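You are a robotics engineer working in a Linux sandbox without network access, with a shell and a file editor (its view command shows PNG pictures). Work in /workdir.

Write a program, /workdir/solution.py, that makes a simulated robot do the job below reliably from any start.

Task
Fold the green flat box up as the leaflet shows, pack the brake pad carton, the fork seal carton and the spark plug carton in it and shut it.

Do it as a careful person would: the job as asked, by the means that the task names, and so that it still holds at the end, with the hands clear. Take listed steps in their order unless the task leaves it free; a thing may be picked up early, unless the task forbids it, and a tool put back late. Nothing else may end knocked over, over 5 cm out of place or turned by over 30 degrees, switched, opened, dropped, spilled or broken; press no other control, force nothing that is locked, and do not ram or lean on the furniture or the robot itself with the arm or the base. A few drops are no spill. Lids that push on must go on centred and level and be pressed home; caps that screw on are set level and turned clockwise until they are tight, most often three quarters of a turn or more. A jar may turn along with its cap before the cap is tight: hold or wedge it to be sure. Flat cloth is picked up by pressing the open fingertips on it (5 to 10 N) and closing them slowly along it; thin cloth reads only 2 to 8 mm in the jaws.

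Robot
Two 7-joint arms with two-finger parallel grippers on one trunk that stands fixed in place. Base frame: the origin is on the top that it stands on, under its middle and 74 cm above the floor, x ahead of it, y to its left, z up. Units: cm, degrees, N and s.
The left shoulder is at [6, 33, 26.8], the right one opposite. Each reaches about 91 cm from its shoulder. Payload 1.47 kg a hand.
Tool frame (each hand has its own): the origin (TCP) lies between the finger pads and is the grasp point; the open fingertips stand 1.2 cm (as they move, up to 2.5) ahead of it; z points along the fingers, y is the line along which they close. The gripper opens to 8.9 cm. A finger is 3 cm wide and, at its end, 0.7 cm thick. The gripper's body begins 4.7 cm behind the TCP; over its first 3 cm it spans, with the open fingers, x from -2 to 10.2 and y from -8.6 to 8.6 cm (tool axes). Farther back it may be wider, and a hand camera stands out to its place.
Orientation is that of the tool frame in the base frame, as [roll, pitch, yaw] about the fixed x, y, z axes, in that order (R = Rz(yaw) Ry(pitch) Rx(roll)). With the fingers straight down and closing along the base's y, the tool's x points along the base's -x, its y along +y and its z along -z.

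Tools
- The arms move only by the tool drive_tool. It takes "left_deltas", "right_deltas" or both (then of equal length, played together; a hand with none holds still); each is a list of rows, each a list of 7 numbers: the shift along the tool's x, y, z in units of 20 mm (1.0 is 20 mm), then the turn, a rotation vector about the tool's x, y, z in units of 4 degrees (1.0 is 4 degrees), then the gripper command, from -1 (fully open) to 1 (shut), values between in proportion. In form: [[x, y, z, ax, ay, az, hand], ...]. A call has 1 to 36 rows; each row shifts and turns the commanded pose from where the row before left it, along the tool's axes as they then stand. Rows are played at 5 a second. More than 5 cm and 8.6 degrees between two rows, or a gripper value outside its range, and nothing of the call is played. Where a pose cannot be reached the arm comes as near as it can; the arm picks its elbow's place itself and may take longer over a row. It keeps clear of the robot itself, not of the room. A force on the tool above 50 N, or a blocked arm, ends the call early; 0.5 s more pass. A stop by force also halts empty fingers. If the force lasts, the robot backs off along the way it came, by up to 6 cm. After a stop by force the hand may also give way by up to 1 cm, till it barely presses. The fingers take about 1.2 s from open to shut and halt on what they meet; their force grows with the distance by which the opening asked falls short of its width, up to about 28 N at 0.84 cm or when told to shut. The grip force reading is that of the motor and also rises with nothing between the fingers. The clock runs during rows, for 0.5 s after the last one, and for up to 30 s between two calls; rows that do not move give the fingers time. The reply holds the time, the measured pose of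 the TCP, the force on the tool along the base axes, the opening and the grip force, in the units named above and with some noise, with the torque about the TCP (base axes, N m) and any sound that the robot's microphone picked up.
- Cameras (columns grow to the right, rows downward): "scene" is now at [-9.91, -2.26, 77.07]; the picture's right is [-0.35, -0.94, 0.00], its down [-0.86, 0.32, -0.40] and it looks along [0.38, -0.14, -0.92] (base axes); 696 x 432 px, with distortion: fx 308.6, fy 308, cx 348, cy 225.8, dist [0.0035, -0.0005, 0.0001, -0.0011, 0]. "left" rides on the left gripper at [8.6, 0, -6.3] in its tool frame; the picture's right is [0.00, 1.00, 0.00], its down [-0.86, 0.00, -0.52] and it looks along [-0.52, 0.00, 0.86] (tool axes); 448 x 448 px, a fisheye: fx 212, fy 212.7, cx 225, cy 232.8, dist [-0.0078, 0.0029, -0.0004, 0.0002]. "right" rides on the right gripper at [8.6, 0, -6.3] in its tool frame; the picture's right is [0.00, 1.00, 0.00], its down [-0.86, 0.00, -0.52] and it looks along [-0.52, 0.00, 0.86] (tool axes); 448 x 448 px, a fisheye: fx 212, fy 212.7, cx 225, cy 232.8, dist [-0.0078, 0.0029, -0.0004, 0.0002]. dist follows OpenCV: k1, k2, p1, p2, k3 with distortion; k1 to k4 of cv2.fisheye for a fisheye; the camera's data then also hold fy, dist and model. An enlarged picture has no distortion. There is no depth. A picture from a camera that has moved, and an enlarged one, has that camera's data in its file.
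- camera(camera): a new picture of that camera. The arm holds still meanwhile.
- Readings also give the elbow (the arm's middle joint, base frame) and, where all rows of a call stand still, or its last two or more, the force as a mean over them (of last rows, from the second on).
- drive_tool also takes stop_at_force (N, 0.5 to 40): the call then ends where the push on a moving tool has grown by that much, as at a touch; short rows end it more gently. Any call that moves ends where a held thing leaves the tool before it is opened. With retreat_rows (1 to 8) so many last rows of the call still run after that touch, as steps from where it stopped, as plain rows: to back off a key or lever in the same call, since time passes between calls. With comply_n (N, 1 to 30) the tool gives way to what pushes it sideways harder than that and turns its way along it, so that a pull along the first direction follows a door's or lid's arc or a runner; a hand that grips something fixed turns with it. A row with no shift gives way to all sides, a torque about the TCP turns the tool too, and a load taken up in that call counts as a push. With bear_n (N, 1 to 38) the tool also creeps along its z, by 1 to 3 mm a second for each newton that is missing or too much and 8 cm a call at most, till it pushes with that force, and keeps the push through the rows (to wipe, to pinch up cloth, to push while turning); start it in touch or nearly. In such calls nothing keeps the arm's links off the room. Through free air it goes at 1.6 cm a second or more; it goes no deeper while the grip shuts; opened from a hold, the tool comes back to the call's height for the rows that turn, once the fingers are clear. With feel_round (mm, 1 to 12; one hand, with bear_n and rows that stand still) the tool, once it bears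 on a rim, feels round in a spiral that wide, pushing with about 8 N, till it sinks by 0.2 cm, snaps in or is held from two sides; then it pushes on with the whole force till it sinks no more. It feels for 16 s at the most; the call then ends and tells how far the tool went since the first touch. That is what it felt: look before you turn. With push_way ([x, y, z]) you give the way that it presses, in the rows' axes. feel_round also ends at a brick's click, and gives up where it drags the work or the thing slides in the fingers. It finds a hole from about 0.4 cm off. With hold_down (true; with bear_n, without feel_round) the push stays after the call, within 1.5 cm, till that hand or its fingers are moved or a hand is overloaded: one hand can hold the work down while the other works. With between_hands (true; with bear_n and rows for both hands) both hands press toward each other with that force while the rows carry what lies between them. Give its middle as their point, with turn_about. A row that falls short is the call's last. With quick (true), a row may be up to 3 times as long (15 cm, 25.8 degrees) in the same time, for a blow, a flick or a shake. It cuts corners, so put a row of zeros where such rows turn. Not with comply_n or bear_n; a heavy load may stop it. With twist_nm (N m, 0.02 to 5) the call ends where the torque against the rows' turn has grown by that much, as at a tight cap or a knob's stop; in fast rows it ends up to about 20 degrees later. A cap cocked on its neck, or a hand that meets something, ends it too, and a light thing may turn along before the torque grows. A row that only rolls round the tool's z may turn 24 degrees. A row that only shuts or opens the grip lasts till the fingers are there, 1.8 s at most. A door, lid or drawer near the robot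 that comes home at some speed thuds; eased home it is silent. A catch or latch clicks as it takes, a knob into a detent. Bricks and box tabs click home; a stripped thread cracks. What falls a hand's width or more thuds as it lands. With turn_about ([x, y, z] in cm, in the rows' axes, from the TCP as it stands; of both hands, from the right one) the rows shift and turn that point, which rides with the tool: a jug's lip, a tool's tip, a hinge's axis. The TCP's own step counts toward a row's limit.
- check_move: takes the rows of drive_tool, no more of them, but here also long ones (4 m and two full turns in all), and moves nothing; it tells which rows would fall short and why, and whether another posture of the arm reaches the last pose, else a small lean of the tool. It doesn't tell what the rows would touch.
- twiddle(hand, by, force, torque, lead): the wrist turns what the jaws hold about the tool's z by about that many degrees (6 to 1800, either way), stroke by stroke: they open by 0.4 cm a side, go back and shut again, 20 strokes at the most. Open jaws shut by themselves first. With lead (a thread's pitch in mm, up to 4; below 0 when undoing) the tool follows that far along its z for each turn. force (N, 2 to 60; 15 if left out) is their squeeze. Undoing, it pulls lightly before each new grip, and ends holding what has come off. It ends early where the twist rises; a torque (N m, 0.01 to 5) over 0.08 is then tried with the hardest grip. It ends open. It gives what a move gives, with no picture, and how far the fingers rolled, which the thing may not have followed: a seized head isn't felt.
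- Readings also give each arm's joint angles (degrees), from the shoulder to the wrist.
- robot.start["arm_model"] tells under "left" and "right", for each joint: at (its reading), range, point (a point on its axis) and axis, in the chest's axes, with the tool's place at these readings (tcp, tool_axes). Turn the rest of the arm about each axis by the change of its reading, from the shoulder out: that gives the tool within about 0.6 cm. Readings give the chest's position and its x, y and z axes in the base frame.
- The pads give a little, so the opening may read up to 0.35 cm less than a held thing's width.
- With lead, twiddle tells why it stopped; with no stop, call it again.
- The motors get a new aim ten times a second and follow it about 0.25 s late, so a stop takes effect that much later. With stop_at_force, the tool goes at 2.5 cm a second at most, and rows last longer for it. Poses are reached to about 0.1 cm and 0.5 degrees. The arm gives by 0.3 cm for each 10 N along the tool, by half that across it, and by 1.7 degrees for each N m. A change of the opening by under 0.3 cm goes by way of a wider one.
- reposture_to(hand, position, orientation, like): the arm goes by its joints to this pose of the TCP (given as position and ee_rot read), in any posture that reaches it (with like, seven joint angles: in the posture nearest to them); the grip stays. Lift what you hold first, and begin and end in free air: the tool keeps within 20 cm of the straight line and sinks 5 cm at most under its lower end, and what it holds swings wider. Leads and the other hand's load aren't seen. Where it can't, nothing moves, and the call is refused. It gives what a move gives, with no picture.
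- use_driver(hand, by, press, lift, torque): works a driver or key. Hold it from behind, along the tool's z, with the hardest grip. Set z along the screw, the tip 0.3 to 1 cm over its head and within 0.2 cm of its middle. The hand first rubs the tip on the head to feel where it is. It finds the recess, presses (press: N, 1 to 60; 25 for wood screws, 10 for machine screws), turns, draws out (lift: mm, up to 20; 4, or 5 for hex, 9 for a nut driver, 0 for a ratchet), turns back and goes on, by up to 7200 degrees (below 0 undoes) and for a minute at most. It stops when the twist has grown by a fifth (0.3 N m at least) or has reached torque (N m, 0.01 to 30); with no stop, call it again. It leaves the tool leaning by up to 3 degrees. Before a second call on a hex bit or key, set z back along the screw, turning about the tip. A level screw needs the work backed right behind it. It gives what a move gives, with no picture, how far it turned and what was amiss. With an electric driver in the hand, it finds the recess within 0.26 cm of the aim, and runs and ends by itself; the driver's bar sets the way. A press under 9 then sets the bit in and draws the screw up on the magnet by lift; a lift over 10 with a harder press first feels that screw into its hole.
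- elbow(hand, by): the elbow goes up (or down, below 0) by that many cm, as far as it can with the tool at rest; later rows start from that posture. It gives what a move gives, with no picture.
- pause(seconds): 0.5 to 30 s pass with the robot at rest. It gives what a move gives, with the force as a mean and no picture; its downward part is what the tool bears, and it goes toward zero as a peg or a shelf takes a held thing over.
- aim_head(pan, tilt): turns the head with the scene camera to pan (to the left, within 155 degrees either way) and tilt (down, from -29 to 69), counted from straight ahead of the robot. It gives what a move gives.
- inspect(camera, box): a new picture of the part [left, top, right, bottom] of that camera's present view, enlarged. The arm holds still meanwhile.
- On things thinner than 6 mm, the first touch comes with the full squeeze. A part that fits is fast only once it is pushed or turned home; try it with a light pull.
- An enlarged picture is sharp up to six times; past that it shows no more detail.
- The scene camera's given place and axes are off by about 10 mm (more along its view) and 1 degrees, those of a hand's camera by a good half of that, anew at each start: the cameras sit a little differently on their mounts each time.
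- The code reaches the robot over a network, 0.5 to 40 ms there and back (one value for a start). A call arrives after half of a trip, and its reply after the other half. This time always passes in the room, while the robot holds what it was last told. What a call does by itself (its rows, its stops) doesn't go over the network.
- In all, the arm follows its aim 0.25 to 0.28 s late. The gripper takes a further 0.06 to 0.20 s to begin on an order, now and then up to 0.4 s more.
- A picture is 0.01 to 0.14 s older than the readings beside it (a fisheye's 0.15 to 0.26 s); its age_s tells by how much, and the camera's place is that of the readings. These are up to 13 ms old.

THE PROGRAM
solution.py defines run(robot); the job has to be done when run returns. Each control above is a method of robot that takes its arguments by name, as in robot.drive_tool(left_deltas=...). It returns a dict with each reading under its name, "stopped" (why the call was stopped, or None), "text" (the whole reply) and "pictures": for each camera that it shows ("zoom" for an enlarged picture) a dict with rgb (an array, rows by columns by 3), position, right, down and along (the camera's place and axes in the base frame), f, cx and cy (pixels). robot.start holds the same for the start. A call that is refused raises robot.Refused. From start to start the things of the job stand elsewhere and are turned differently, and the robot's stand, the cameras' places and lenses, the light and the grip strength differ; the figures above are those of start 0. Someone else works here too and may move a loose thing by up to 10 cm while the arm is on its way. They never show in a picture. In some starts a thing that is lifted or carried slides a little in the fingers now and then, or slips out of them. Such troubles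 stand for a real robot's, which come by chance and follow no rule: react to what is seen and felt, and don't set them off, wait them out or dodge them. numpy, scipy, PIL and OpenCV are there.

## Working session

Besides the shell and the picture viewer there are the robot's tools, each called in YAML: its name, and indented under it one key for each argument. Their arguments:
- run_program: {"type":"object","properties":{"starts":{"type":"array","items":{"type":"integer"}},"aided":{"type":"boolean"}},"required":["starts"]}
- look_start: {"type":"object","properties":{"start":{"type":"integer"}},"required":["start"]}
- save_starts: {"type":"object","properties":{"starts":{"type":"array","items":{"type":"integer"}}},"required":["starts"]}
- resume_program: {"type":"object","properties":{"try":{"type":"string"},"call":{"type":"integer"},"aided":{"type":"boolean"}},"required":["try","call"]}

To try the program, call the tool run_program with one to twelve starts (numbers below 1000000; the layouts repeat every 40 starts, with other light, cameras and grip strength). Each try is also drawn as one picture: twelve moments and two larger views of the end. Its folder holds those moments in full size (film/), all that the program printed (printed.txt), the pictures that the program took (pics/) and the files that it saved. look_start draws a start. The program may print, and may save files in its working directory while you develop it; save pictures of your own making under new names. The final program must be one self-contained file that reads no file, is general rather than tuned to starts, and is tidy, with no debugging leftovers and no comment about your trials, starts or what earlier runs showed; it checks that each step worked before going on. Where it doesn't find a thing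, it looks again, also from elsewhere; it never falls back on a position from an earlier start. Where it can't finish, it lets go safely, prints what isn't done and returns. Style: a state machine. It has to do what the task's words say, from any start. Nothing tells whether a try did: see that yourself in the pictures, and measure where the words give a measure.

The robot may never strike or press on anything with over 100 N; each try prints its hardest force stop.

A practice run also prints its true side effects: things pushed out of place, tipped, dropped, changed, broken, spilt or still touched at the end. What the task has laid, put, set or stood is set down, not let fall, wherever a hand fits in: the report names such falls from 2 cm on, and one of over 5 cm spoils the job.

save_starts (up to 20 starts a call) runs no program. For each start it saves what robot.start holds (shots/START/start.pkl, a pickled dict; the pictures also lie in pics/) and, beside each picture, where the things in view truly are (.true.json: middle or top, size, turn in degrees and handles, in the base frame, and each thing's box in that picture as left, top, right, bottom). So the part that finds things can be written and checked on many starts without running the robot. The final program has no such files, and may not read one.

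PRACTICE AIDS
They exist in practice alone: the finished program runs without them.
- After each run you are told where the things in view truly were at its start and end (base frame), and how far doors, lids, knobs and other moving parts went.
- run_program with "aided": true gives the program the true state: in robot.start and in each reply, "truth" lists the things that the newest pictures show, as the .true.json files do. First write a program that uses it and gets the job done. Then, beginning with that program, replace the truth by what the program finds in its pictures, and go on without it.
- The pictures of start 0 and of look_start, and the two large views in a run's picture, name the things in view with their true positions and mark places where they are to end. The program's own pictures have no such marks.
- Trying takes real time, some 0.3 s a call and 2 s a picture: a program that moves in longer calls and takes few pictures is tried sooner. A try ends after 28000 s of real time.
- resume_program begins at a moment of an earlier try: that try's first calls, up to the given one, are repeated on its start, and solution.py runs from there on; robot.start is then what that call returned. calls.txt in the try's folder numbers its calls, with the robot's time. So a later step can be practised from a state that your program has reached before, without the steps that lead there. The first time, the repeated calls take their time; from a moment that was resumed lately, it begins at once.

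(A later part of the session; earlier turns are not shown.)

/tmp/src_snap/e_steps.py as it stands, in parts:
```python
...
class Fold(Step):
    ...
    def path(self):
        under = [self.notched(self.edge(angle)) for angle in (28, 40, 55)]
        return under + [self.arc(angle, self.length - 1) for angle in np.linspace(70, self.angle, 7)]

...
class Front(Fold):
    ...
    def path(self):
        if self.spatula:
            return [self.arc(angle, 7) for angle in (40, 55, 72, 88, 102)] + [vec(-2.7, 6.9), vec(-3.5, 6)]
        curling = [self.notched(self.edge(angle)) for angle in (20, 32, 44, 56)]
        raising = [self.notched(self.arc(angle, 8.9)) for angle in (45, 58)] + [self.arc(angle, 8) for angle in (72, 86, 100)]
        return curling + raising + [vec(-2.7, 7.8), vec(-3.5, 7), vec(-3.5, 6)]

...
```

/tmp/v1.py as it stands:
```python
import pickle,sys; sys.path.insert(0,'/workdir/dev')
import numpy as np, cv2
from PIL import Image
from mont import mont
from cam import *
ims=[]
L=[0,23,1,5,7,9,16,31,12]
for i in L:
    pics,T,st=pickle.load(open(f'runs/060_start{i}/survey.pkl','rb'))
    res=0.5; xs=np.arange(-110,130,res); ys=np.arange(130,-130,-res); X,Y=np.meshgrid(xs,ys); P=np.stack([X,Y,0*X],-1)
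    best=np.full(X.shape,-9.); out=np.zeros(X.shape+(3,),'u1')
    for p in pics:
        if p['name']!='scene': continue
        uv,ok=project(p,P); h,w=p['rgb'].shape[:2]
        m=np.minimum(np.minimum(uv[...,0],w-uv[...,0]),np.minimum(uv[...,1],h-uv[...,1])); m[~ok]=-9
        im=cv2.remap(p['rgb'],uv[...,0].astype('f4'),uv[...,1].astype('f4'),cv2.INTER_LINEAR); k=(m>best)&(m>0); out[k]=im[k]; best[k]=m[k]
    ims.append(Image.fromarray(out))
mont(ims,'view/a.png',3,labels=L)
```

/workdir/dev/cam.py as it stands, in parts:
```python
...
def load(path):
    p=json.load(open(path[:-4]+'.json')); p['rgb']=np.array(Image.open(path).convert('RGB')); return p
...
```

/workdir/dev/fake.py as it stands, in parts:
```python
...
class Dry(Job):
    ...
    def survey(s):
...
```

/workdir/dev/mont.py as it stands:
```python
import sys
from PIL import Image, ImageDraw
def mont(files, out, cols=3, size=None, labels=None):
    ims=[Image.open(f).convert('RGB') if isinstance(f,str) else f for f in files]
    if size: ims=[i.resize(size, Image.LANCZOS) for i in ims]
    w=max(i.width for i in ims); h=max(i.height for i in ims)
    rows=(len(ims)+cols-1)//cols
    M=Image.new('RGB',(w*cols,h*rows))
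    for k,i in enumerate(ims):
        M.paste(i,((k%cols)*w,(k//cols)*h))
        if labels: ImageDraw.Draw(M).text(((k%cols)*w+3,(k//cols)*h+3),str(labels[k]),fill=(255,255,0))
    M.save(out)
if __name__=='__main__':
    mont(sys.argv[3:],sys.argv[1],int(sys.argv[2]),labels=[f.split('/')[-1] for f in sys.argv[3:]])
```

run_program:
  starts: [0,23,1,5,33,20,7,9,16,31,27,12]
  aided: true

```text
start 0: the program ran to its end; ended at 11 s after 10 calls; force stops 0; side effects: none; picture: runs/062_start0/film.png
truly, at the start (base frame, cm): green flat box middle [25.7, -28.0, 0.2], turned -58.0 degrees; brake pad carton middle [20.3, -5.2, 1.1], turned -177.0 degrees; green flat box inside top [25.8, -27.9, 0.3], turned -58.0 degrees; fork seal carton middle [21.6, 7.3, 1.0], turned 25.0 degrees; spark plug carton middle [7.7, -10.0, 1.2], turned -66.0 degrees; box leaflet middle [56.0, 2.9, 13.3], turned -45.0 degrees; green flat box left lid wing middle [37.5, -7.4, 0.2], turned to 0.0 degrees (shut 90.0, open 0.0); green flat box lid middle [43.1, -17.0, 0.2], turned to 0.0 degrees (shut 90.0, open 0.0); green flat box left back ear middle [28.1, -12.2, 0.2], turned to 0.0 degrees (shut 90.0, open 0.0); green flat box lid flap middle [51.2, -11.8, 0.2], turned to 0.0 degrees (shut 90.0, open 0.0); green flat box back wall middle [34.6, -22.3, 0.2], turned to -0.0 degrees (shut 90.0, open 0.0); green flat box right side middle [32.1, -38.2, 0.2], turned to 0.0 degrees (shut 90.0, open 0.0); green flat box right back ear middle [41.0, -32.5, 0.2], turned to 0.0 degrees (shut 90.0, open 0.0); green flat box right lid wing middle [49.3, -26.1, 0.2], turned to 0.0 degrees (shut 90.0, open 0.0); green flat box left side middle [19.2, -17.8, 0.2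], turned to 0.0 degrees (shut 90.0, open 0.0); green flat box right front ear middle [23.0, -43.9, 0.2], turned to -0.0 degrees (shut 90.0, open 0.0)
truly, at the end (base frame, cm): green flat box middle [25.7, -28.0, 0.2], turned -58.0 degrees; brake pad carton middle [20.3, -5.2, 1.1], turned -177.0 degrees; green flat box inside top [25.8, -27.9, 0.3], turned -58.0 degrees; fork seal carton middle [21.6, 7.3, 1.0], turned 25.0 degrees; spark plug carton middle [7.7, -10.0, 1.2], turned -66.0 degrees; box leaflet middle [56.0, 2.9, 13.3], turned -45.0 degrees; green flat box left lid wing middle [37.5, -7.4, 0.2], turned to 0.0 degrees (shut 90.0, open 0.0); green flat box lid middle [43.1, -17.0, 0.2], turned to 0.0 degrees (shut 90.0, open 0.0); green flat box left back ear middle [28.1, -12.2, 0.2], turned to 0.0 degrees (shut 90.0, open 0.0); green flat box lid flap middle [51.2, -11.8, 0.2], turned to 0.0 degrees (shut 90.0, open 0.0); green flat box back wall middle [34.6, -22.3, 0.2], turned to -0.0 degrees (shut 90.0, open 0.0); green flat box right side middle [32.1, -38.2, 0.2], turned to 0.0 degrees (shut 90.0, open 0.0); green flat box right back ear middle [41.0, -32.5, 0.2], turned to 0.0 degrees (shut 90.0, open 0.0); green flat box right lid wing middle [49.3, -26.1, 0.2], turned to 0.0 degrees (shut 90.0, open 0.0); green flat box left side middle [19.2, -17.8, 0.2], turned to 0.0 degrees (shut 90.0, open 0.0); green flat box right front ear middle [23.0, -43.9, 0.2], turned to -0.0 degrees (shut 90.0, open 0.0)
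truly, parts that move: green flat box left lid wing turns from 90 (shut) to 0 (open) degrees: 0 at the start, 0 to 0 on the way, 0 at the end; green flat box lid turns from 90 (shut) to 0 (open) degrees: 0 at the start, 0 to 0 on the way, 0 at the end; green flat box left back ear turns from 90 (shut) to 0 (open) degrees: 0 at the start, 0 to 0 on the way, 0 at the end; green flat box lid flap turns from 90 (shut) to 0 (open) degrees: 0 at the start, 0 to 0 on the way, 0 at the end; green flat box back wall turns from 90 (shut) to 0 (open) degrees: -0 at the start, -0 to -0 on the way, -0 at the end; green flat box right side turns from 90 (shut) to 0 (open) degrees: 0 at the start, 0 to 0 on the way, 0 at the end; green flat box right back ear turns from 90 (shut) to 0 (open) degrees: 0 at the start, 0 to 0 on the way, 0 at the end; green flat box right lid wing turns from 90 (shut) to 0 (open) degrees: 0 at the start, 0 to 0 on the way, 0 at the end

start 23: the program ran to its end; ended at 11 s after 10 calls; force stops 0; side effects: none; picture: runs/062_start23/film.png
truly, at the start (base frame, cm): green flat box middle [29.4, -33.4, 0.2], turned -34.0 degrees; brake pad carton middle [25.3, 3.2, 1.1], turned 61.0 degrees; green flat box inside top [29.4, -33.2, 0.3], turned -34.0 degrees; fork seal carton middle [8.9, -15.7, 1.0], turned -144.0 degrees; spark plug carton middle [12.0, -7.8, 1.2], turned -28.0 degrees; box leaflet middle [55.4, 0.6, 13.3], turned -41.0 degrees; green flat box lid flap middle [46.1, -8.2, 0.2], turned to 0.0 degrees (shut 90.0, open 0.0); green flat box lid middle [40.8, -16.2, 0.2], turned to 0.0 degrees (shut 90.0, open 0.0); green flat box right front ear middle [33.4, -49.0, 0.2], turned to -0.0 degrees (shut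 90.0, open 0.0); green flat box left lid wing middle [31.8, -9.8, 0.2], turned to 0.0 degrees (shut 90.0, open 0.0); green flat box right lid wing middle [50.2, -22.1, 0.2], turned to 0.0 degrees (shut 90.0, open 0.0); green flat box right side middle [39.4, -40.1, 0.2], turned to 0.0 degrees (shut 90.0, open 0.0); green flat box back wall middle [35.2, -24.6, 0.2], turned to -0.0 degrees (shut 90.0, open 0.0); green flat box front wall middle [23.5, -42.2, 0.2], turned to -0.0 degrees (shut 90.0, open 0.0); green flat box left back ear middle [25.2, -18.0, 0.2], turned to 0.0 degrees (shut 90.0, open 0.0); green flat box wall top middle [22.0, -44.5, 0.2], turned to -0.0 degrees (shut 90.0, open 0.0)
truly, at the end (base frame, cm): green flat box middle [29.4, -33.4, 0.2], turned -34.0 degrees; brake pad carton middle [25.3, 3.2, 1.1], turned 61.0 degrees; green flat box inside top [29.4, -33.2, 0.3], turned -34.0 degrees; fork seal carton middle [8.9, -15.7, 1.0], turned -144.0 degrees; spark plug carton middle [12.0, -7.8, 1.2], turned -28.0 degrees; box leaflet middle [55.4, 0.6, 13.3], turned -41.0 degrees; green flat box lid flap middle [46.1, -8.2, 0.2], turned to 0.0 degrees (shut 90.0, open 0.0); green flat box lid middle [40.8, -16.2, 0.2], turned to 0.0 degrees (shut 90.0, open 0.0); green flat box right front ear middle [33.4, -49.0, 0.2], turned to -0.0 degrees (shut 90.0, open 0.0); green flat box left lid wing middle [31.8, -9.8, 0.2], turned to 0.0 degrees (shut 90.0, open 0.0); green flat box right lid wing middle [50.2, -22.1, 0.2], turned to 0.0 degrees (shut 90.0, open 0.0); green flat box right side middle [39.4, -40.1, 0.2], turned to 0.0 degrees (shut 90.0, open 0.0); green flat box back wall middle [35.2, -24.6, 0.2], turned to -0.0 degrees (shut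 90.0, open 0.0); green flat box front wall middle [23.5, -42.2, 0.2], turned to -0.0 degrees (shut 90.0, open 0.0); green flat box left back ear middle [25.2, -18.0, 0.2], turned to 0.0 degrees (shut 90.0, open 0.0); green flat box wall top middle [22.0, -44.5, 0.2], turned to -0.0 degrees (shut 90.0, open 0.0)
truly, parts that move: green flat box lid flap turns from 90 (shut) to 0 (open) degrees: 0 at the start, 0 to 0 on the way, 0 at the end; green flat box lid turns from 90 (shut) to 0 (open) degrees: 0 at the start, 0 to 0 on the way, 0 at the end; green flat box right front ear turns from 90 (shut) to 0 (open) degrees: -0 at the start, -0 to -0 on the way, -0 at the end; green flat box left lid wing turns from 90 (shut) to 0 (open) degrees: 0 at the start, 0 to 0 on the way, 0 at the end; green flat box right lid wing turns from 90 (shut) to 0 (open) degrees: 0 at the start, 0 to 0 on the way, 0 at the end; green flat box right side turns from 90 (shut) to 0 (open) degrees: 0 at the start, 0 to 0 on the way, 0 at the end; green flat box back wall turns from 90 (shut) to 0 (open) degrees: -0 at the start, -0 to -0 on the way, -0 at the end; green flat box front wall turns from 90 (shut) to 0 (open) degrees: -0 at the start, -0 to -0 on the way, -0 at the end

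start 1: the program ran to its end; ended at 11 s after 10 calls; force stops 0; side effects: none; picture: runs/062_start1/film.png
truly, at the start (base frame, cm): green flat box middle [52.5, -57.3, 0.2], turned -24.0 degrees; brake pad carton middle [35.6, -43.3, 1.1], turned -9.0 degrees; green flat box inside top [52.6, -57.2, 0.3], turned -24.0 degrees; fork seal carton middle [44.1, -28.9, 1.0], turned 152.0 degrees; spark plug carton middle [50.2, -21.5, 1.2], turned -156.0 degrees; green flat box left side middle [41.5, -52.4, 0.2], turned to 0.0 degrees (shut 90.0, open 0.0); green flat box left front ear middle [37.1, -62.2, 0.2], turned to -0.0 degrees (shut 90.0, open 0.0); green flat box left back ear middle [45.9, -42.8, 0.2], turned to 0.0 degrees (shut 90.0, open 0.0); green flat box left lid wing middle [51.1, -33.7, 0.2], turned to 0.0 degrees (shut 90.0, open 0.0); green flat box lid flap middle [65.0, -29.8, 0.2], turned to 0.0 degrees (shut 90.0, open 0.0); green flat box front wall middle [48.1, -67.0, 0.2], turned to -0.0 degrees (shut 90.0, open 0.0); green flat box back wall middle [56.9, -47.7, 0.2], turned to -0.0 degrees (shut 90.0, open 0.0); box leaflet middle [79.1, -23.4, 13.3], turned -45.0 degrees; green flat box wall top middle [47.0, -69.5, 0.2], turned to -0.0 degrees (shut 90.0, open 0.0); green flat box inner wall middle [45.9, -71.9, 0.2], turned to 0.0 degrees (shut 90.0, open 0.0); green flat box lid middle [61.0, -38.6, 0.2], turned to 0.0 degrees (shut 90.0, open 0.0)
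truly, at the end (base frame, cm): green flat box middle [52.5, -57.3, 0.2], turned -24.0 degrees; brake pad carton middle [35.6, -43.3, 1.1], turned -9.0 degrees; green flat box inside top [52.6, -57.2, 0.3], turned -24.0 degrees; fork seal carton middle [44.1, -28.9, 1.0], turned 152.0 degrees; spark plug carton middle [50.2, -21.5, 1.2], turned -156.0 degrees; green flat box left side middle [41.5, -52.4, 0.2], turned to 0.0 degrees (shut 90.0, open 0.0); green flat box left front ear middle [37.1, -62.2, 0.2], turned to -0.0 degrees (shut 90.0, open 0.0); green flat box left back ear middle [45.9, -42.8, 0.2], turned to 0.0 degrees (shut 90.0, open 0.0); green flat box left lid wing middle [51.1, -33.7, 0.2], turned to 0.0 degrees (shut 90.0, open 0.0); green flat box lid flap middle [65.0, -29.8, 0.2], turned to 0.0 degrees (shut 90.0, open 0.0); green flat box front wall middle [48.1, -67.0, 0.2], turned to -0.0 degrees (shut 90.0, open 0.0); green flat box back wall middle [56.9, -47.7, 0.2], turned to -0.0 degrees (shut 90.0, open 0.0); box leaflet middle [79.1, -23.4, 13.3], turned -45.0 degrees; green flat box wall top middle [47.0, -69.5, 0.2], turned to -0.0 degrees (shut 90.0, open 0.0); green flat box inner wall middle [45.9, -71.9, 0.2], turned to 0.0 degrees (shut 90.0, open 0.0); green flat box lid middle [61.0, -38.6, 0.2], turned to 0.0 degrees (shut 90.0, open 0.0)
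truly, parts that move: green flat box left side turns from 90 (shut) to 0 (open) degrees: 0 at the start, 0 to 0 on the way, 0 at the end; green flat box left front ear turns from 90 (shut) to 0 (open) degrees: -0 at the start, -0 to -0 on the way, -0 at the end; green flat box left back ear turns from 90 (shut) to 0 (open) degrees: 0 at the start, 0 to 0 on the way, 0 at the end; green flat box left lid wing turns from 90 (shut) to 0 (open) degrees: 0 at the start, 0 to 0 on the way, 0 at the end; green flat box lid flap turns from 90 (shut) to 0 (open) degrees: 0 at the start, 0 to 0 on the way, 0 at the end; green flat box front wall turns from 90 (shut) to 0 (open) degrees: -0 at the start, -0 to -0 on the way, -0 at the end; green flat box back wall turns from 90 (shut) to 0 (open) degrees: -0 at the start, -0 to -0 on the way, -0 at the end; green flat box wall top turns from 90 (shut) to 0 (open) degrees: -0 at the start, -0 to -0 on the way, -0 at the end

start 5: the program ran to its end; ended at 11 s after 10 calls; force stops 0; side effects: none; picture: runs/062_start5/film.png
truly, at the start (base frame, cm): green flat box middle [45.9, -55.3, 0.2], turned -52.0 degrees; brake pad carton middle [33.1, -26.3, 1.1], turned -101.0 degrees; green flat box inside top [46.1, -55.1, 0.3], turned -52.0 degrees; fork seal carton middle [30.4, -38.4, 1.0], turned 10.0 degrees; spark plug carton middle [43.9, -29.6, 1.2], turned -137.0 degrees; green flat box left front ear middle [30.0, -52.5, 0.2], turned to -0.0 degrees (shut 90.0, open 0.0); green flat box left side middle [38.4, -45.8, 0.2], turned to 0.0 degrees (shut 90.0, open 0.0); green flat box front wall middle [37.7, -61.8, 0.2], turned to -0.0 degrees (shut 90.0, open 0.0); green flat box wall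 top middle [35.5, -63.5, 0.2], turned to -0.0 degrees (shut 90.0, open 0.0); green flat box inner wall middle [33.4, -65.2, 0.2], turned to 0.0 degrees (shut 90.0, open 0.0); green flat box left back ear middle [46.7, -39.3, 0.2], turned to 0.0 degrees (shut 90.0, open 0.0); box leaflet middle [67.5, -11.3, 13.3], turned -45.0 degrees; green flat box back wall middle [54.2, -48.7, 0.2], turned to -0.0 degrees (shut 90.0, open 0.0); green flat box right front ear middle [45.0, -71.4, 0.2], turned to -0.0 degrees (shut 90.0, open 0.0); green flat box right side middle [53.4, -64.7, 0.2], turned to 0.0 degrees (shut 90.0, open 0.0); green flat box right back ear middle [61.7, -58.1, 0.2], turned to 0.0 degrees (shut 90.0, open 0.0)
truly, at the end (base frame, cm): green flat box middle [45.9, -55.3, 0.2], turned -52.0 degrees; brake pad carton middle [33.1, -26.3, 1.1], turned -101.0 degrees; green flat box inside top [46.1, -55.1, 0.3], turned -52.0 degrees; fork seal carton middle [30.4, -38.4, 1.0], turned 10.0 degrees; spark plug carton middle [43.9, -29.6, 1.2], turned -137.0 degrees; green flat box left front ear middle [30.0, -52.5, 0.2], turned to -0.0 degrees (shut 90.0, open 0.0); green flat box left side middle [38.4, -45.8, 0.2], turned to 0.0 degrees (shut 90.0, open 0.0); green flat box front wall middle [37.7, -61.8, 0.2], turned to -0.0 degrees (shut 90.0, open 0.0); green flat box wall top middle [35.5, -63.5, 0.2], turned to -0.0 degrees (shut 90.0, open 0.0); green flat box inner wall middle [33.4, -65.2, 0.2], turned to 0.0 degrees (shut 90.0, open 0.0); green flat box left back ear middle [46.7, -39.3, 0.2], turned to 0.0 degrees (shut 90.0, open 0.0); box leaflet middle [67.5, -11.3, 13.3], turned -45.0 degrees; green flat box back wall middle [54.2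, -48.7, 0.2], turned to -0.0 degrees (shut 90.0, open 0.0); green flat box right front ear middle [45.0, -71.4, 0.2], turned to -0.0 degrees (shut 90.0, open 0.0); green flat box right side middle [53.4, -64.7, 0.2], turned to 0.0 degrees (shut 90.0, open 0.0); green flat box right back ear middle [61.7, -58.1, 0.2], turned to 0.0 degrees (shut 90.0, open 0.0)
truly, parts that move: green flat box left front ear turns from 90 (shut) to 0 (open) degrees: -0 at the start, -0 to -0 on the way, -0 at the end; green flat box left side turns from 90 (shut) to 0 (open) degrees: 0 at the start, 0 to 0 on the way, 0 at the end; green flat box front wall turns from 90 (shut) to 0 (open) degrees: -0 at the start, -0 to -0 on the way, -0 at the end; green flat box wall top turns from 90 (shut) to 0 (open) degrees: -0 at the start, -0 to -0 on the way, -0 at the end; green flat box inner wall turns from 90 (shut) to 0 (open) degrees: 0 at the start, 0 to 0 on the way, 0 at the end; green flat box left back ear turns from 90 (shut) to 0 (open) degrees: 0 at the start, 0 to 0 on the way, 0 at the end; green flat box back wall turns from 90 (shut) to 0 (open) degrees: -0 at the start, -0 to -0 on the way, -0 at the end; green flat box right front ear turns from 90 (shut) to 0 (open) degrees: -0 at the start, -0 to -0 on the way, -0 at the end

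start 33: the program ran to its end; ended at 11 s after 10 calls; force stops 0; side effects: none; picture: runs/062_start33/film.png
truly, at the start (base frame, cm): green flat box middle [48.3, -64.9, 0.2], turned -75.0 degrees; brake pad carton middle [49.5, -15.5, 1.1], turned -108.0 degrees; green flat box inside top [48.5, -64.8, 0.3], turned -75.0 degrees; fork seal carton middle [36.7, -31.5, 1.0], turned 80.0 degrees; spark plug carton middle [36.5, -46.3, 1.2], turned 159.0 degrees; green flat box inner wall middle [32.9, -69.2, 0.2], turned to -0.0 degrees (shut 90.0, open 0.0); green flat box wall top middle [35.5, -68.4, 0.2], turned to -0.0 degrees (shut 90.0, open 0.0); green flat box front wall middle [38.1, -67.7, 0.2], turned to -0.0 degrees (shut 90.0, open 0.0); green flat box left front ear middle [34.7, -56.1, 0.2], turned to -0.0 degrees (shut 90.0, open 0.0); green flat box right front ear middle [41.2, -79.4, 0.2], turned to -0.0 degrees (shut 90.0, open 0.0); green flat box left side middle [45.1, -53.3, 0.2], turned to 0.0 degrees (shut 90.0, open 0.0); green flat box right side middle [51.5, -76.5, 0.2], turned to 0.0 degrees (shut 90.0, open 0.0)
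truly, at the end (base frame, cm): green flat box middle [48.3, -64.9, 0.2], turned -75.0 degrees; brake pad carton middle [49.5, -15.5, 1.1], turned -108.0 degrees; green flat box inside top [48.5, -64.8, 0.3], turned -75.0 degrees; fork seal carton middle [36.7, -31.5, 1.0], turned 80.0 degrees; spark plug carton middle [36.5, -46.3, 1.2], turned 159.0 degrees; green flat box inner wall middle [32.9, -69.2, 0.2], turned to -0.0 degrees (shut 90.0, open 0.0); green flat box wall top middle [35.5, -68.4, 0.2], turned to -0.0 degrees (shut 90.0, open 0.0); green flat box front wall middle [38.1, -67.7, 0.2], turned to -0.0 degrees (shut 90.0, open 0.0); green flat box left front ear middle [34.7, -56.1, 0.2], turned to -0.0 degrees (shut 90.0, open 0.0); green flat box right front ear middle [41.2, -79.4, 0.2], turned to -0.0 degrees (shut 90.0, open 0.0); green flat box left side middle [45.1, -53.3, 0.2], turned to 0.0 degrees (shut 90.0, open 0.0); green flat box right side middle [51.5, -76.5, 0.2], turned to 0.0 degrees (shut 90.0, open 0.0)
truly, parts that move: green flat box inner wall turns from 90 (shut) to 0 (open) degrees: -0 at the start, -0 to -0 on the way, -0 at the end; green flat box wall top turns from 90 (shut) to 0 (open) degrees: -0 at the start, -0 to -0 on the way, -0 at the end; green flat box front wall turns from 90 (shut) to 0 (open) degrees: -0 at the start, -0 to -0 on the way, -0 at the end; green flat box left front ear turns from 90 (shut) to 0 (open) degrees: -0 at the start, -0 to -0 on the way, -0 at the end; green flat box right front ear turns from 90 (shut) to 0 (open) degrees: -0 at the start, -0 to -0 on the way, -0 at the end; green flat box left side turns from 90 (shut) to 0 (open) degrees: 0 at the start, 0 to 0 on the way,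 0 at the end; green flat box right side turns from 90 (shut) to 0 (open) degrees: 0 at the start, 0 to 0 on the way, 0 at the end

start 20: the program ran to its end; ended at 11 s after 10 calls; force stops 0; side effects: none; picture: runs/062_start20/film.png
truly, at the start (base frame, cm): green flat box middle [49.0, -57.3, 0.2], turned -18.0 degrees; brake pad carton middle [38.7, -23.0, 1.1], turned -147.0 degrees; green flat box inside top [49.0, -57.1, 0.3], turned -18.0 degrees; fork seal carton middle [48.4, -16.6, 1.0], turned 126.0 degrees; spark plug carton middle [28.7, -37.1, 1.2], turned 131.0 degrees; green flat box left back ear middle [40.7, -43.6, 0.2], turned to 0.0 degrees (shut 90.0, open 0.0); green flat box left side middle [37.5, -53.6, 0.2], turned to 0.0 degrees (shut 90.0, open 0.0); green flat box left lid wing middle [44.9, -34.0, 0.2], turned to 0.0 degrees (shut 90.0, open 0.0); green flat box left front ear middle [34.2, -63.9, 0.2], turned to -0.0 degrees (shut 90.0, open 0.0); green flat box back wall middle [52.2, -47.2, 0.2], turned to -0.0 degrees (shut 90.0, open 0.0); green flat box lid middle [55.3, -37.7, 0.2], turned to 0.0 degrees (shut 90.0, open 0.0); green flat box front wall middle [45.7, -67.4, 0.2], turned to -0.0 degrees (shut 90.0, open 0.0); green flat box wall top middle [44.9, -70.0, 0.2], turned to -0.0 degrees (shut 90.0, open 0.0); green flat box lid flap middle [58.2, -28.5, 0.2], turned to 0.0 degrees (shut 90.0, open 0.0); green flat box inner wall middle [44.1, -72.5, 0.2], turned to 0.0 degrees (shut 90.0, open 0.0)
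truly, at the end (base frame, cm): green flat box middle [49.0, -57.3, 0.2], turned -18.0 degrees; brake pad carton middle [38.7, -23.0, 1.1], turned -147.0 degrees; green flat box inside top [49.0, -57.1, 0.3], turned -18.0 degrees; fork seal carton middle [48.4, -16.6, 1.0], turned 126.0 degrees; spark plug carton middle [28.7, -37.1, 1.2], turned 131.0 degrees; green flat box left back ear middle [40.7, -43.6, 0.2], turned to 0.0 degrees (shut 90.0, open 0.0); green flat box left side middle [37.5, -53.6, 0.2], turned to 0.0 degrees (shut 90.0, open 0.0); green flat box left lid wing middle [44.9, -34.0, 0.2], turned to 0.0 degrees (shut 90.0, open 0.0); green flat box left front ear middle [34.2, -63.9, 0.2], turned to -0.0 degrees (shut 90.0, open 0.0); green flat box back wall middle [52.2, -47.2, 0.2], turned to -0.0 degrees (shut 90.0, open 0.0); green flat box lid middle [55.3, -37.7, 0.2], turned to 0.0 degrees (shut 90.0, open 0.0); green flat box front wall middle [45.7, -67.4, 0.2], turned to -0.0 degrees (shut 90.0, open 0.0); green flat box wall top middle [44.9, -70.0, 0.2], turned to -0.0 degrees (shut 90.0, open 0.0); green flat box lid flap middle [58.2, -28.5, 0.2], turned to 0.0 degrees (shut 90.0, open 0.0); green flat box inner wall middle [44.1, -72.5, 0.2], turned to 0.0 degrees (shut 90.0, open 0.0)
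truly, parts that move: green flat box left back ear turns from 90 (shut) to 0 (open) degrees: 0 at the start, 0 to 0 on the way, 0 at the end; green flat box left side turns from 90 (shut) to 0 (open) degrees: 0 at the start, 0 to 0 on the way, 0 at the end; green flat box left lid wing turns from 90 (shut) to 0 (open) degrees: 0 at the start, 0 to 0 on the way, 0 at the end; green flat box left front ear turns from 90 (shut) to 0 (open) degrees: -0 at the start, -0 to -0 on the way, -0 at the end; green flat box back wall turns from 90 (shut) to 0 (open) degrees: -0 at the start, -0 to -0 on the way, -0 at the end; green flat box lid turns from 90 (shut) to 0 (open) degrees: 0 at the start, 0 to 0 on the way, 0 at the end; green flat box front wall turns from 90 (shut) to 0 (open) degrees: -0 at the start, -0 to -0 on the way, -0 at the end; green flat box wall top turns from 90 (shut) to 0 (open) degrees: -0 at the start, -0 to -0 on the way, -0 at the end

start 7: the program ran to its end; ended at 12 s after 10 calls; force stops 0; side effects: none; picture: runs/062_start7/film.png
truly, at the start (base frame, cm): green flat box middle [29.7, 40.5, 0.2], turned 124.0 degrees; brake pad carton middle [34.6, 10.1, 1.1], turned -21.0 degrees; green flat box inside top [29.6, 40.4, 0.3], turned 124.0 degrees; fork seal carton middle [13.0, 8.7, 1.0], turned 113.0 degrees; spark plug carton middle [23.5, 3.4, 1.2], turned -145.0 degrees; green flat box right front ear middle [32.0, 56.5, 0.2], turned to -0.0 degrees (shut 90.0, open 0.0); green flat box front wall middle [38.5, 46.4, 0.2], turned to -0.0 degrees (shut 90.0, open 0.0); green flat box wall top middle [40.8, 47.9, 0.2], turned to -0.0 degrees (shut 90.0, open 0.0); green flat box inner wall middle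 [43.1, 49.4, 0.2], turned to 0.0 degrees (shut 90.0, open 0.0); green flat box right side middle [23.0, 50.5, 0.2], turned to 0.0 degrees (shut 90.0, open 0.0); green flat box left front ear middle [45.4, 36.4, 0.2], turned to -0.0 degrees (shut 90.0, open 0.0); green flat box left side middle [36.4, 30.5, 0.2], turned to 0.0 degrees (shut 90.0, open 0.0); green flat box right back ear middle [14.3, 44.7, 0.2], turned to 0.0 degrees (shut 90.0, open 0.0); green flat box back wall middle [20.9, 34.6, 0.2], turned to -0.0 degrees (shut 90.0, open 0.0); green flat box left back ear middle [27.7, 24.6, 0.2], turned to 0.0 degrees (shut 90.0, open 0.0)
truly, at the end (base frame, cm): green flat box middle [29.7, 40.5, 0.2], turned 124.0 degrees; brake pad carton middle [34.6, 10.1, 1.1], turned -21.0 degrees; green flat box inside top [29.6, 40.4, 0.3], turned 124.0 degrees; fork seal carton middle [13.0, 8.7, 1.0], turned 113.0 degrees; spark plug carton middle [23.5, 3.4, 1.2], turned -145.0 degrees; green flat box right front ear middle [32.0, 56.5, 0.2], turned to -0.0 degrees (shut 90.0, open 0.0); green flat box front wall middle [38.5, 46.4, 0.2], turned to -0.0 degrees (shut 90.0, open 0.0); green flat box wall top middle [40.8, 47.9, 0.2], turned to -0.0 degrees (shut 90.0, open 0.0); green flat box inner wall middle [43.1, 49.4, 0.2], turned to 0.0 degrees (shut 90.0, open 0.0); green flat box right side middle [23.0, 50.5, 0.2], turned to 0.0 degrees (shut 90.0, open 0.0); green flat box left front ear middle [45.4, 36.4, 0.2], turned to -0.0 degrees (shut 90.0, open 0.0); green flat box left side middle [36.4, 30.5, 0.2], turned to 0.0 degrees (shut 90.0, open 0.0); green flat box right back ear middle [14.3, 44.7, 0.2], turned to 0.0 degrees (shut 90.0, open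 0.0); green flat box back wall middle [20.9, 34.6, 0.2], turned to -0.0 degrees (shut 90.0, open 0.0); green flat box left back ear middle [27.7, 24.6, 0.2], turned to 0.0 degrees (shut 90.0, open 0.0)
truly, parts that move: green flat box right front ear turns from 90 (shut) to 0 (open) degrees: -0 at the start, -0 to -0 on the way, -0 at the end; green flat box front wall turns from 90 (shut) to 0 (open) degrees: -0 at the start, -0 to -0 on the way, -0 at the end; green flat box wall top turns from 90 (shut) to 0 (open) degrees: -0 at the start, -0 to -0 on the way, -0 at the end; green flat box inner wall turns from 90 (shut) to 0 (open) degrees: 0 at the start, 0 to 0 on the way, 0 at the end; green flat box right side turns from 90 (shut) to 0 (open) degrees: 0 at the start, 0 to 0 on the way, 0 at the end; green flat box left front ear turns from 90 (shut) to 0 (open) degrees: -0 at the start, -0 to -0 on the way, -0 at the end; green flat box left side turns from 90 (shut) to 0 (open) degrees: 0 at the start, 0 to 0 on the way, 0 at the end; green flat box right back ear turns from 90 (shut) to 0 (open) degrees: 0 at the start, 0 to 0 on the way, 0 at the end

start 9: the program ran to its end; ended at 12 s after 10 calls; force stops 0; side effects: none; picture: runs/062_start9/film.png
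truly, at the start (base frame, cm): green flat box middle [25.5, 42.3, 0.2], turned 58.0 degrees; brake pad carton middle [32.8, 13.6, 1.1], turned -35.0 degrees; green flat box inside top [25.4, 42.4, 0.3], turned 58.0 degrees; fork seal carton middle [4.8, 11.7, 1.0], turned -44.0 degrees; spark plug carton middle [24.2, 0.7, 1.2], turned -148.0 degrees; green flat box right front ear middle [41.1, 46.8, 0.2], turned to -0.0 degrees (shut 90.0, open 0.0); green flat box right side middle [32.0, 52.5, 0.2], turned to 0.0 degrees (shut 90.0, open 0.0); green flat box front wall middle [34.5, 36.7, 0.2], turned to -0.0 degrees (shut 90.0, open 0.0); green flat box right back ear middle [23.1, 58.1, 0.2], turned to 0.0 degrees (shut 90.0, open 0.0); green flat box wall top middle [36.8, 35.2, 0.2], turned to -0.0 degrees (shut 90.0, open 0.0); green flat box inner wall middle [39.1, 33.8, 0.2], turned to -0.0 degrees (shut 90.0, open 0.0); green flat box left front ear middle [28.2, 26.4, 0.2], turned to -0.0 degrees (shut 90.0, open 0.0); green flat box back wall middle [16.6, 47.9, 0.2], turned to -0.0 degrees (shut 90.0, open 0.0); green flat box right lid wing middle [13.7, 62.8, 0.2], turned to 0.0 degrees (shut 90.0, open 0.0)
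truly, at the end (base frame, cm): green flat box middle [25.5, 42.3, 0.2], turned 58.0 degrees; brake pad carton middle [32.8, 13.6, 1.1], turned -35.0 degrees; green flat box inside top [25.4, 42.4, 0.3], turned 58.0 degrees; fork seal carton middle [4.8, 11.7, 1.0], turned -44.0 degrees; spark plug carton middle [24.2, 0.7, 1.2], turned -148.0 degrees; green flat box right front ear middle [41.1, 46.8, 0.2], turned to -0.0 degrees (shut 90.0, open 0.0); green flat box right side middle [32.0, 52.5, 0.2], turned to 0.0 degrees (shut 90.0, open 0.0); green flat box front wall middle [34.5, 36.7, 0.2], turned to -0.0 degrees (shut 90.0, open 0.0); green flat box right back ear middle [23.1, 58.1, 0.2], turned to 0.0 degrees (shut 90.0, open 0.0); green flat box wall top middle [36.8, 35.2, 0.2], turned to -0.0 degrees (shut 90.0, open 0.0); green flat box inner wall middle [39.1, 33.8, 0.2], turned to -0.0 degrees (shut 90.0, open 0.0); green flat box left front ear middle [28.2, 26.4, 0.2], turned to -0.0 degrees (shut 90.0, open 0.0); green flat box back wall middle [16.6, 47.9, 0.2], turned to -0.0 degrees (shut 90.0, open 0.0); green flat box right lid wing middle [13.7, 62.8, 0.2], turned to 0.0 degrees (shut 90.0, open 0.0)
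truly, parts that move: green flat box right front ear turns from 90 (shut) to 0 (open) degrees: -0 at the start, -0 to -0 on the way, -0 at the end; green flat box right side turns from 90 (shut) to 0 (open) degrees: 0 at the start, 0 to 0 on the way, 0 at the end; green flat box front wall turns from 90 (shut) to 0 (open) degrees: -0 at the start, -0 to -0 on the way, -0 at the end; green flat box right back ear turns from 90 (shut) to 0 (open) degrees: 0 at the start, 0 to 0 on the way, 0 at the end; green flat box wall top turns from 90 (shut) to 0 (open) degrees: -0 at the start, -0 to -0 on the way, -0 at the end; green flat box inner wall turns from 90 (shut) to 0 (open) degrees: -0 at the start, -0 to -0 on the way, -0 at the end; green flat box left front ear turns from 90 (shut) to 0 (open) degrees: -0 at the start, -0 to -0 on the way, -0 at the end; green flat box back wall turns from 90 (shut) to 0 (open) degrees: -0 at the start, -0 to -0 on the way, -0 at the end

start 16: the program ran to its end; ended at 12 s after 10 calls; force stops 0; side effects: none; picture: runs/062_start16/film.png
truly, at the start (base frame, cm): green flat box middle [31.8, 18.5, 0.2], turned 62.0 degrees; brake pad carton middle [25.7, -7.5, 1.1], turned -91.0 degrees; green flat box inside top [31.7, 18.6, 0.3], turned 62.0 degrees; fork seal carton middle [9.4, 2.2, 1.0], turned -58.0 degrees; spark plug carton middle [11.0, -6.0, 1.2], turned -2.0 degrees; green flat box right side middle [37.5, 29.2, 0.2], turned to 0.0 degrees (shut 90.0, open 0.0); green flat box right back ear middle [28.2, 34.1, 0.2], turned to 0.0 degrees (shut 90.0, open 0.0); green flat box right front ear middle [47.0, 24.1, 0.2], turned to -0.0 degrees (shut 90.0, open 0.0); green flat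 box left front ear middle [35.7, 2.8, 0.2], turned to -0.0 degrees (shut 90.0, open 0.0); green flat box front wall middle [41.2, 13.5, 0.2], turned to -0.0 degrees (shut 90.0, open 0.0); green flat box back wall middle [22.5, 23.5, 0.2], turned to -0.0 degrees (shut 90.0, open 0.0); green flat box wall top middle [43.6, 12.2, 0.2], turned to -0.0 degrees (shut 90.0, open 0.0); green flat box inner wall middle [46.0, 11.0, 0.2], turned to -0.0 degrees (shut 90.0, open 0.0); green flat box left side middle [26.2, 7.9, 0.2], turned to 0.0 degrees (shut 90.0, open 0.0); green flat box right lid wing middle [18.6, 38.1, 0.2], turned to 0.0 degrees (shut 90.0, open 0.0); green flat box lid middle [13.6, 28.2, 0.2], turned to 0.0 degrees (shut 90.0, open 0.0)
truly, at the end (base frame, cm): green flat box middle [31.8, 18.5, 0.2], turned 62.0 degrees; brake pad carton middle [25.7, -7.5, 1.1], turned -91.0 degrees; green flat box inside top [31.7, 18.6, 0.3], turned 62.0 degrees; fork seal carton middle [9.4, 2.2, 1.0], turned -58.0 degrees; spark plug carton middle [11.0, -6.0, 1.2], turned -2.0 degrees; green flat box right side middle [37.5, 29.2, 0.2], turned to 0.0 degrees (shut 90.0, open 0.0); green flat box right back ear middle [28.2, 34.1, 0.2], turned to 0.0 degrees (shut 90.0, open 0.0); green flat box right front ear middle [47.0, 24.1, 0.2], turned to -0.0 degrees (shut 90.0, open 0.0); green flat box left front ear middle [35.7, 2.8, 0.2], turned to -0.0 degrees (shut 90.0, open 0.0); green flat box front wall middle [41.2, 13.5, 0.2], turned to -0.0 degrees (shut 90.0, open 0.0); green flat box back wall middle [22.5, 23.5, 0.2], turned to -0.0 degrees (shut 90.0, open 0.0); green flat box wall top middle [43.6, 12.2, 0.2], turned to -0.0 degrees (shut 90.0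, open 0.0); green flat box inner wall middle [46.0, 11.0, 0.2], turned to -0.0 degrees (shut 90.0, open 0.0); green flat box left side middle [26.2, 7.9, 0.2], turned to 0.0 degrees (shut 90.0, open 0.0); green flat box right lid wing middle [18.6, 38.1, 0.2], turned to 0.0 degrees (shut 90.0, open 0.0); green flat box lid middle [13.6, 28.2, 0.2], turned to 0.0 degrees (shut 90.0, open 0.0)
truly, parts that move: green flat box right side turns from 90 (shut) to 0 (open) degrees: 0 at the start, 0 to 0 on the way, 0 at the end; green flat box right back ear turns from 90 (shut) to 0 (open) degrees: 0 at the start, 0 to 0 on the way, 0 at the end; green flat box right front ear turns from 90 (shut) to 0 (open) degrees: -0 at the start, -0 to -0 on the way, -0 at the end; green flat box left front ear turns from 90 (shut) to 0 (open) degrees: -0 at the start, -0 to -0 on the way, -0 at the end; green flat box front wall turns from 90 (shut) to 0 (open) degrees: -0 at the start, -0 to -0 on the way, -0 at the end; green flat box back wall turns from 90 (shut) to 0 (open) degrees: -0 at the start, -0 to -0 on the way, -0 at the end; green flat box wall top turns from 90 (shut) to 0 (open) degrees: -0 at the start, -0 to -0 on the way, -0 at the end; green flat box inner wall turns from 90 (shut) to 0 (open) degrees: -0 at the start, -0 to -0 on the way, -0 at the end

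start 31: the program ran to its end; ended at 12 s after 10 calls; force stops 0; side effects: none; picture: runs/062_start31/film.png
truly, at the start (base frame, cm): green flat box middle [30.4, 18.9, 0.2], turned 92.0 degrees; brake pad carton middle [18.0, -13.8, 1.1], turned 179.0 degrees; green flat box inside top [30.2, 18.9, 0.3], turned 92.0 degrees; fork seal carton middle [0.4, -9.8, 1.0], turned -66.0 degrees; spark plug carton middle [31.1, -3.7, 1.2], turned 71.0 degrees; green flat box front wall middle [41.0, 19.3, 0.2], turned to -0.0 degrees (shut 90.0, open 0.0); green flat box right front ear middle [40.6, 31.4, 0.2], turned to -0.0 degrees (shut 90.0, open 0.0); green flat box wall top middle [43.7, 19.4, 0.2], turned to -0.0 degrees (shut 90.0, open 0.0); green flat box left front ear middle [41.6, 7.3, 0.2], turned to -0.0 degrees (shut 90.0, open 0.0); green flat box inner wall middle [46.4, 19.5, 0.2], turned to -0.0 degrees (shut 90.0, open 0.0); green flat box right side middle [29.9, 30.9, 0.2], turned to 0.0 degrees (shut 90.0, open 0.0); green flat box left side middle [30.9, 6.8, 0.2], turned to 0.0 degrees (shut 90.0, open 0.0); green flat box back wall middle [19.8, 18.4, 0.2], turned to -0.0 degrees (shut 90.0, open 0.0); green flat box right back ear middle [19.4, 30.5, 0.2], turned to 0.0 degrees (shut 90.0, open 0.0); green flat box left back ear middle [20.4, 6.4, 0.2], turned to 0.0 degrees (shut 90.0, open 0.0); green flat box lid middle [9.8, 18.0, 0.2], turned to 0.0 degrees (shut 90.0, open 0.0)
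truly, at the end (base frame, cm): green flat box middle [30.4, 18.9, 0.2], turned 92.0 degrees; brake pad carton middle [18.0, -13.8, 1.1], turned 179.0 degrees; green flat box inside top [30.2, 18.9, 0.3], turned 92.0 degrees; spark plug carton middle [31.1, -3.7, 1.2], turned 71.0 degrees; green flat box front wall middle [41.0, 19.3, 0.2], turned to -0.0 degrees (shut 90.0, open 0.0); green flat box right front ear middle [40.6, 31.4, 0.2], turned to -0.0 degrees (shut 90.0, open 0.0); green flat box wall top middle [43.7, 19.4, 0.2], turned to -0.0 degrees (shut 90.0, open 0.0); green flat box left front ear middle [41.6, 7.3, 0.2], turned to -0.0 degrees (shut 90.0, open 0.0); green flat box inner wall middle [46.4, 19.5, 0.2], turned to -0.0 degrees (shut 90.0, open 0.0); green flat box right side middle [29.9, 30.9, 0.2], turned to 0.0 degrees (shut 90.0, open 0.0); green flat box left side middle [30.9, 6.8, 0.2], turned to 0.0 degrees (shut 90.0, open 0.0); green flat box back wall middle [19.8, 18.4, 0.2], turned to -0.0 degrees (shut 90.0, open 0.0); green flat box right back ear middle [19.4, 30.5, 0.2], turned to 0.0 degrees (shut 90.0, open 0.0); green flat box left back ear middle [20.4, 6.4, 0.2], turned to 0.0 degrees (shut 90.0, open 0.0); green flat box lid middle [9.8, 18.0, 0.2], turned to 0.0 degrees (shut 90.0, open 0.0); green flat box right lid wing middle [9.0, 29.1, 0.2], turned to 0.0 degrees (shut 90.0, open 0.0)
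truly, parts that move: green flat box front wall turns from 90 (shut) to 0 (open) degrees: -0 at the start, -0 to -0 on the way, -0 at the end; green flat box right front ear turns from 90 (shut) to 0 (open) degrees: -0 at the start, -0 to -0 on the way, -0 at the end; green flat box wall top turns from 90 (shut) to 0 (open) degrees: -0 at the start, -0 to -0 on the way, -0 at the end; green flat box left front ear turns from 90 (shut) to 0 (open) degrees: -0 at the start, -0 to -0 on the way, -0 at the end; green flat box inner wall turns from 90 (shut) to 0 (open) degrees: -0 at the start, -0 to -0 on the way, -0 at the end; green flat box right side turns from 90 (shut) to 0 (open) degrees: 0 at the start, 0 to 0 on the way, 0 at the end; green flat box left side turns from 90 (shut) to 0 (open) degrees: 0 at the start, 0 to 0 on the way, 0 at the end; green flat box back wall turns from 90 (shut) to 0 (open) degrees: -0 at the start, -0 to -0 on the way, -0 at the end

start 27: the program ran to its end; ended at 12 s after 10 calls; force stops 0; side effects: none; picture: runs/062_start27/film.png
truly, at the start (base frame, cm): green flat box middle [23.7, 24.1, 0.2], turned 66.0 degrees; brake pad carton middle [5.6, -10.6, 1.1], turned 138.0 degrees; green flat box inside top [23.5, 24.1, 0.3], turned 66.0 degrees; fork seal carton middle [11.6, 4.8, 1.0], turned -8.0 degrees; spark plug carton middle [21.5, -8.3, 1.2], turned 25.0 degrees; green flat box inner wall middle [38.3, 17.6, 0.2], turned to 0.0 degrees (shut 90.0, open 0.0); green flat box left front ear middle [28.6, 8.7, 0.2], turned to -0.0 degrees (shut 90.0, open 0.0); green flat box wall top middle [35.9, 18.7, 0.2], turned to -0.0 degrees (shut 90.0, open 0.0); green flat box front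 wall middle [33.4, 19.8, 0.2], turned to -0.0 degrees (shut 90.0, open 0.0); green flat box right side middle [28.6, 35.1, 0.2], turned to 0.0 degrees (shut 90.0, open 0.0); green flat box right back ear middle [19.0, 39.4, 0.2], turned to 0.0 degrees (shut 90.0, open 0.0); green flat box right front ear middle [38.4, 30.7, 0.2], turned to -0.0 degrees (shut 90.0, open 0.0); green flat box left side middle [18.8, 13.1, 0.2], turned to 0.0 degrees (shut 90.0, open 0.0); green flat box right lid wing middle [9.1, 42.7, 0.2], turned to 0.0 degrees (shut 90.0, open 0.0)
truly, at the end (base frame, cm): green flat box middle [23.7, 24.1, 0.2], turned 66.0 degrees; green flat box inside top [23.5, 24.1, 0.3], turned 66.0 degrees; fork seal carton middle [11.6, 4.8, 1.0], turned -8.0 degrees; spark plug carton middle [21.5, -8.3, 1.2], turned 25.0 degrees; green flat box inner wall middle [38.3, 17.6, 0.2], turned to 0.0 degrees (shut 90.0, open 0.0); green flat box left front ear middle [28.6, 8.7, 0.2], turned to -0.0 degrees (shut 90.0, open 0.0); green flat box wall top middle [35.9, 18.7, 0.2], turned to -0.0 degrees (shut 90.0, open 0.0); green flat box front wall middle [33.4, 19.8, 0.2], turned to -0.0 degrees (shut 90.0, open 0.0); green flat box right side middle [28.6, 35.1, 0.2], turned to 0.0 degrees (shut 90.0, open 0.0); green flat box right back ear middle [19.0, 39.4, 0.2], turned to 0.0 degrees (shut 90.0, open 0.0); green flat box right front ear middle [38.4, 30.7, 0.2], turned to -0.0 degrees (shut 90.0, open 0.0); green flat box left side middle [18.8, 13.1, 0.2], turned to 0.0 degrees (shut 90.0, open 0.0); green flat box right lid wing middle [9.1, 42.7, 0.2], turned to 0.0 degrees (shut 90.0, open 0.0)
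truly, parts that move: green flat box inner wall turns from 90 (shut) to 0 (open) degrees: 0 at the start, 0 to 0 on the way, 0 at the end; green flat box left front ear turns from 90 (shut) to 0 (open) degrees: -0 at the start, -0 to -0 on the way, -0 at the end; green flat box wall top turns from 90 (shut) to 0 (open) degrees: -0 at the start, -0 to -0 on the way, -0 at the end; green flat box front wall turns from 90 (shut) to 0 (open) degrees: -0 at the start, -0 to -0 on the way, -0 at the end; green flat box right side turns from 90 (shut) to 0 (open) degrees: 0 at the start, 0 to 0 on the way, 0 at the end; green flat box right back ear turns from 90 (shut) to 0 (open) degrees: 0 at the start, 0 to 0 on the way, 0 at the end; green flat box right front ear turns from 90 (shut) to 0 (open) degrees: -0 at the start, -0 to -0 on the way, -0 at the end; green flat box left side turns from 90 (shut) to 0 (open) degrees: 0 at the start, 0 to 0 on the way, 0 at the end

start 12: the program ran to its end; ended at 12 s after 10 calls; force stops 0; side effects: none; picture: runs/062_start12/film.png
truly, at the start (base frame, cm): green flat box middle [64.2, 49.3, 0.2], turned 6.0 degrees; brake pad carton middle [39.4, 27.8, 1.1], turned -144.0 degrees; green flat box inside top [64.1, 49.5, 0.3], turned 6.0 degrees; fork seal carton middle [43.5, 44.0, 1.0], turned 59.0 degrees; spark plug carton middle [53.8, 24.9, 1.2], turned 116.0 degrees; green flat box left side middle [52.2, 48.1, 0.2], turned to 0.0 degrees (shut 90.0, open 0.0); green flat box left back ear middle [51.1, 58.5, 0.2], turned to 0.0 degrees (shut 90.0, open 0.0); green flat box left front ear middle [53.3, 37.4, 0.2], turned to -0.0 degrees (shut 90.0, open 0.0); green flat box left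 lid wing middle [51.0, 69.0, 0.2], turned to 0.0 degrees (shut 90.0, open 0.0); green flat box back wall middle [63.1, 59.8, 0.2], turned to -0.0 degrees (shut 90.0, open 0.0); box leaflet middle [33.1, 76.9, 13.3], turned 46.0 degrees; green flat box front wall middle [65.3, 38.8, 0.2], turned to -0.0 degrees (shut 90.0, open 0.0); green flat box wall top middle [65.5, 36.1, 0.2], turned to -0.0 degrees (shut 90.0, open 0.0); green flat box inner wall middle [65.8, 33.4, 0.2], turned to 0.0 degrees (shut 90.0, open 0.0); green flat box lid middle [62.0, 69.8, 0.2], turned to 0.0 degrees (shut 90.0, open 0.0); green flat box right side middle [76.2, 50.6, 0.2], turned to 0.0 degrees (shut 90.0, open 0.0)
truly, at the end (base frame, cm): green flat box middle [64.2, 49.3, 0.2], turned 6.0 degrees; brake pad carton middle [39.4, 27.8, 1.1], turned -144.0 degrees; green flat box inside top [64.1, 49.5, 0.3], turned 6.0 degrees; fork seal carton middle [43.5, 44.0, 1.0], turned 59.0 degrees; spark plug carton middle [53.8, 24.9, 1.2], turned 116.0 degrees; green flat box left side middle [52.2, 48.1, 0.2], turned to 0.0 degrees (shut 90.0, open 0.0); green flat box left back ear middle [51.1, 58.5, 0.2], turned to 0.0 degrees (shut 90.0, open 0.0); green flat box left front ear middle [53.3, 37.4, 0.2], turned to -0.0 degrees (shut 90.0, open 0.0); green flat box left lid wing middle [51.0, 69.0, 0.2], turned to 0.0 degrees (shut 90.0, open 0.0); green flat box back wall middle [63.1, 59.8, 0.2], turned to -0.0 degrees (shut 90.0, open 0.0); box leaflet middle [33.1, 76.9, 13.3], turned 46.0 degrees; green flat box front wall middle [65.3, 38.8, 0.2], turned to -0.0 degrees (shut 90.0, open 0.0); green flat box wall top middle [65.5, 36.1, 0.2], turned to -0.0 degrees (shut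 90.0, open 0.0); green flat box inner wall middle [65.8, 33.4, 0.2], turned to 0.0 degrees (shut 90.0, open 0.0); green flat box lid middle [62.0, 69.8, 0.2], turned to 0.0 degrees (shut 90.0, open 0.0); green flat box right side middle [76.2, 50.6, 0.2], turned to 0.0 degrees (shut 90.0, open 0.0)
truly, parts that move: green flat box left side turns from 90 (shut) to 0 (open) degrees: 0 at the start, 0 to 0 on the way, 0 at the end; green flat box left back ear turns from 90 (shut) to 0 (open) degrees: 0 at the start, 0 to 0 on the way, 0 at the end; green flat box left front ear turns from 90 (shut) to 0 (open) degrees: -0 at the start, -0 to -0 on the way, -0 at the end; green flat box left lid wing turns from 90 (shut) to 0 (open) degrees: 0 at the start, 0 to 0 on the way, 0 at the end; green flat box back wall turns from 90 (shut) to 0 (open) degrees: -0 at the start, -0 to -0 on the way, -0 at the end; green flat box front wall turns from 90 (shut) to 0 (open) degrees: -0 at the start, -0 to -0 on the way, -0 at the end; green flat box wall top turns from 90 (shut) to 0 (open) degrees: -0 at the start, -0 to -0 on the way, -0 at the end; green flat box inner wall turns from 90 (shut) to 0 (open) degrees: 0 at the start, 0 to 0 on the way, 0 at the end
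```

```bash
cd /workdir; sed -i 's/060_start/062_start/; s/^L=.*/L=[0,1,33,7,16,12]/' /tmp/v1.py; python /tmp/v1.py; python - <<'E'
import pickle,sys; sys.path.insert(0,'/workdir/dev')
from PIL import Image
from mont import mont
ims=[]
for i in (1,9,16):
    pics,T,st=pickle.load(open(f'runs/062_start{i}/survey.pkl','rb'))
    ims+=[Image.fromarray(p['rgb']) for p in pics if p['name']!='scene']
mont(ims,'view/b.png',4,size=(360,360))
E
```

```text
(no output)
```

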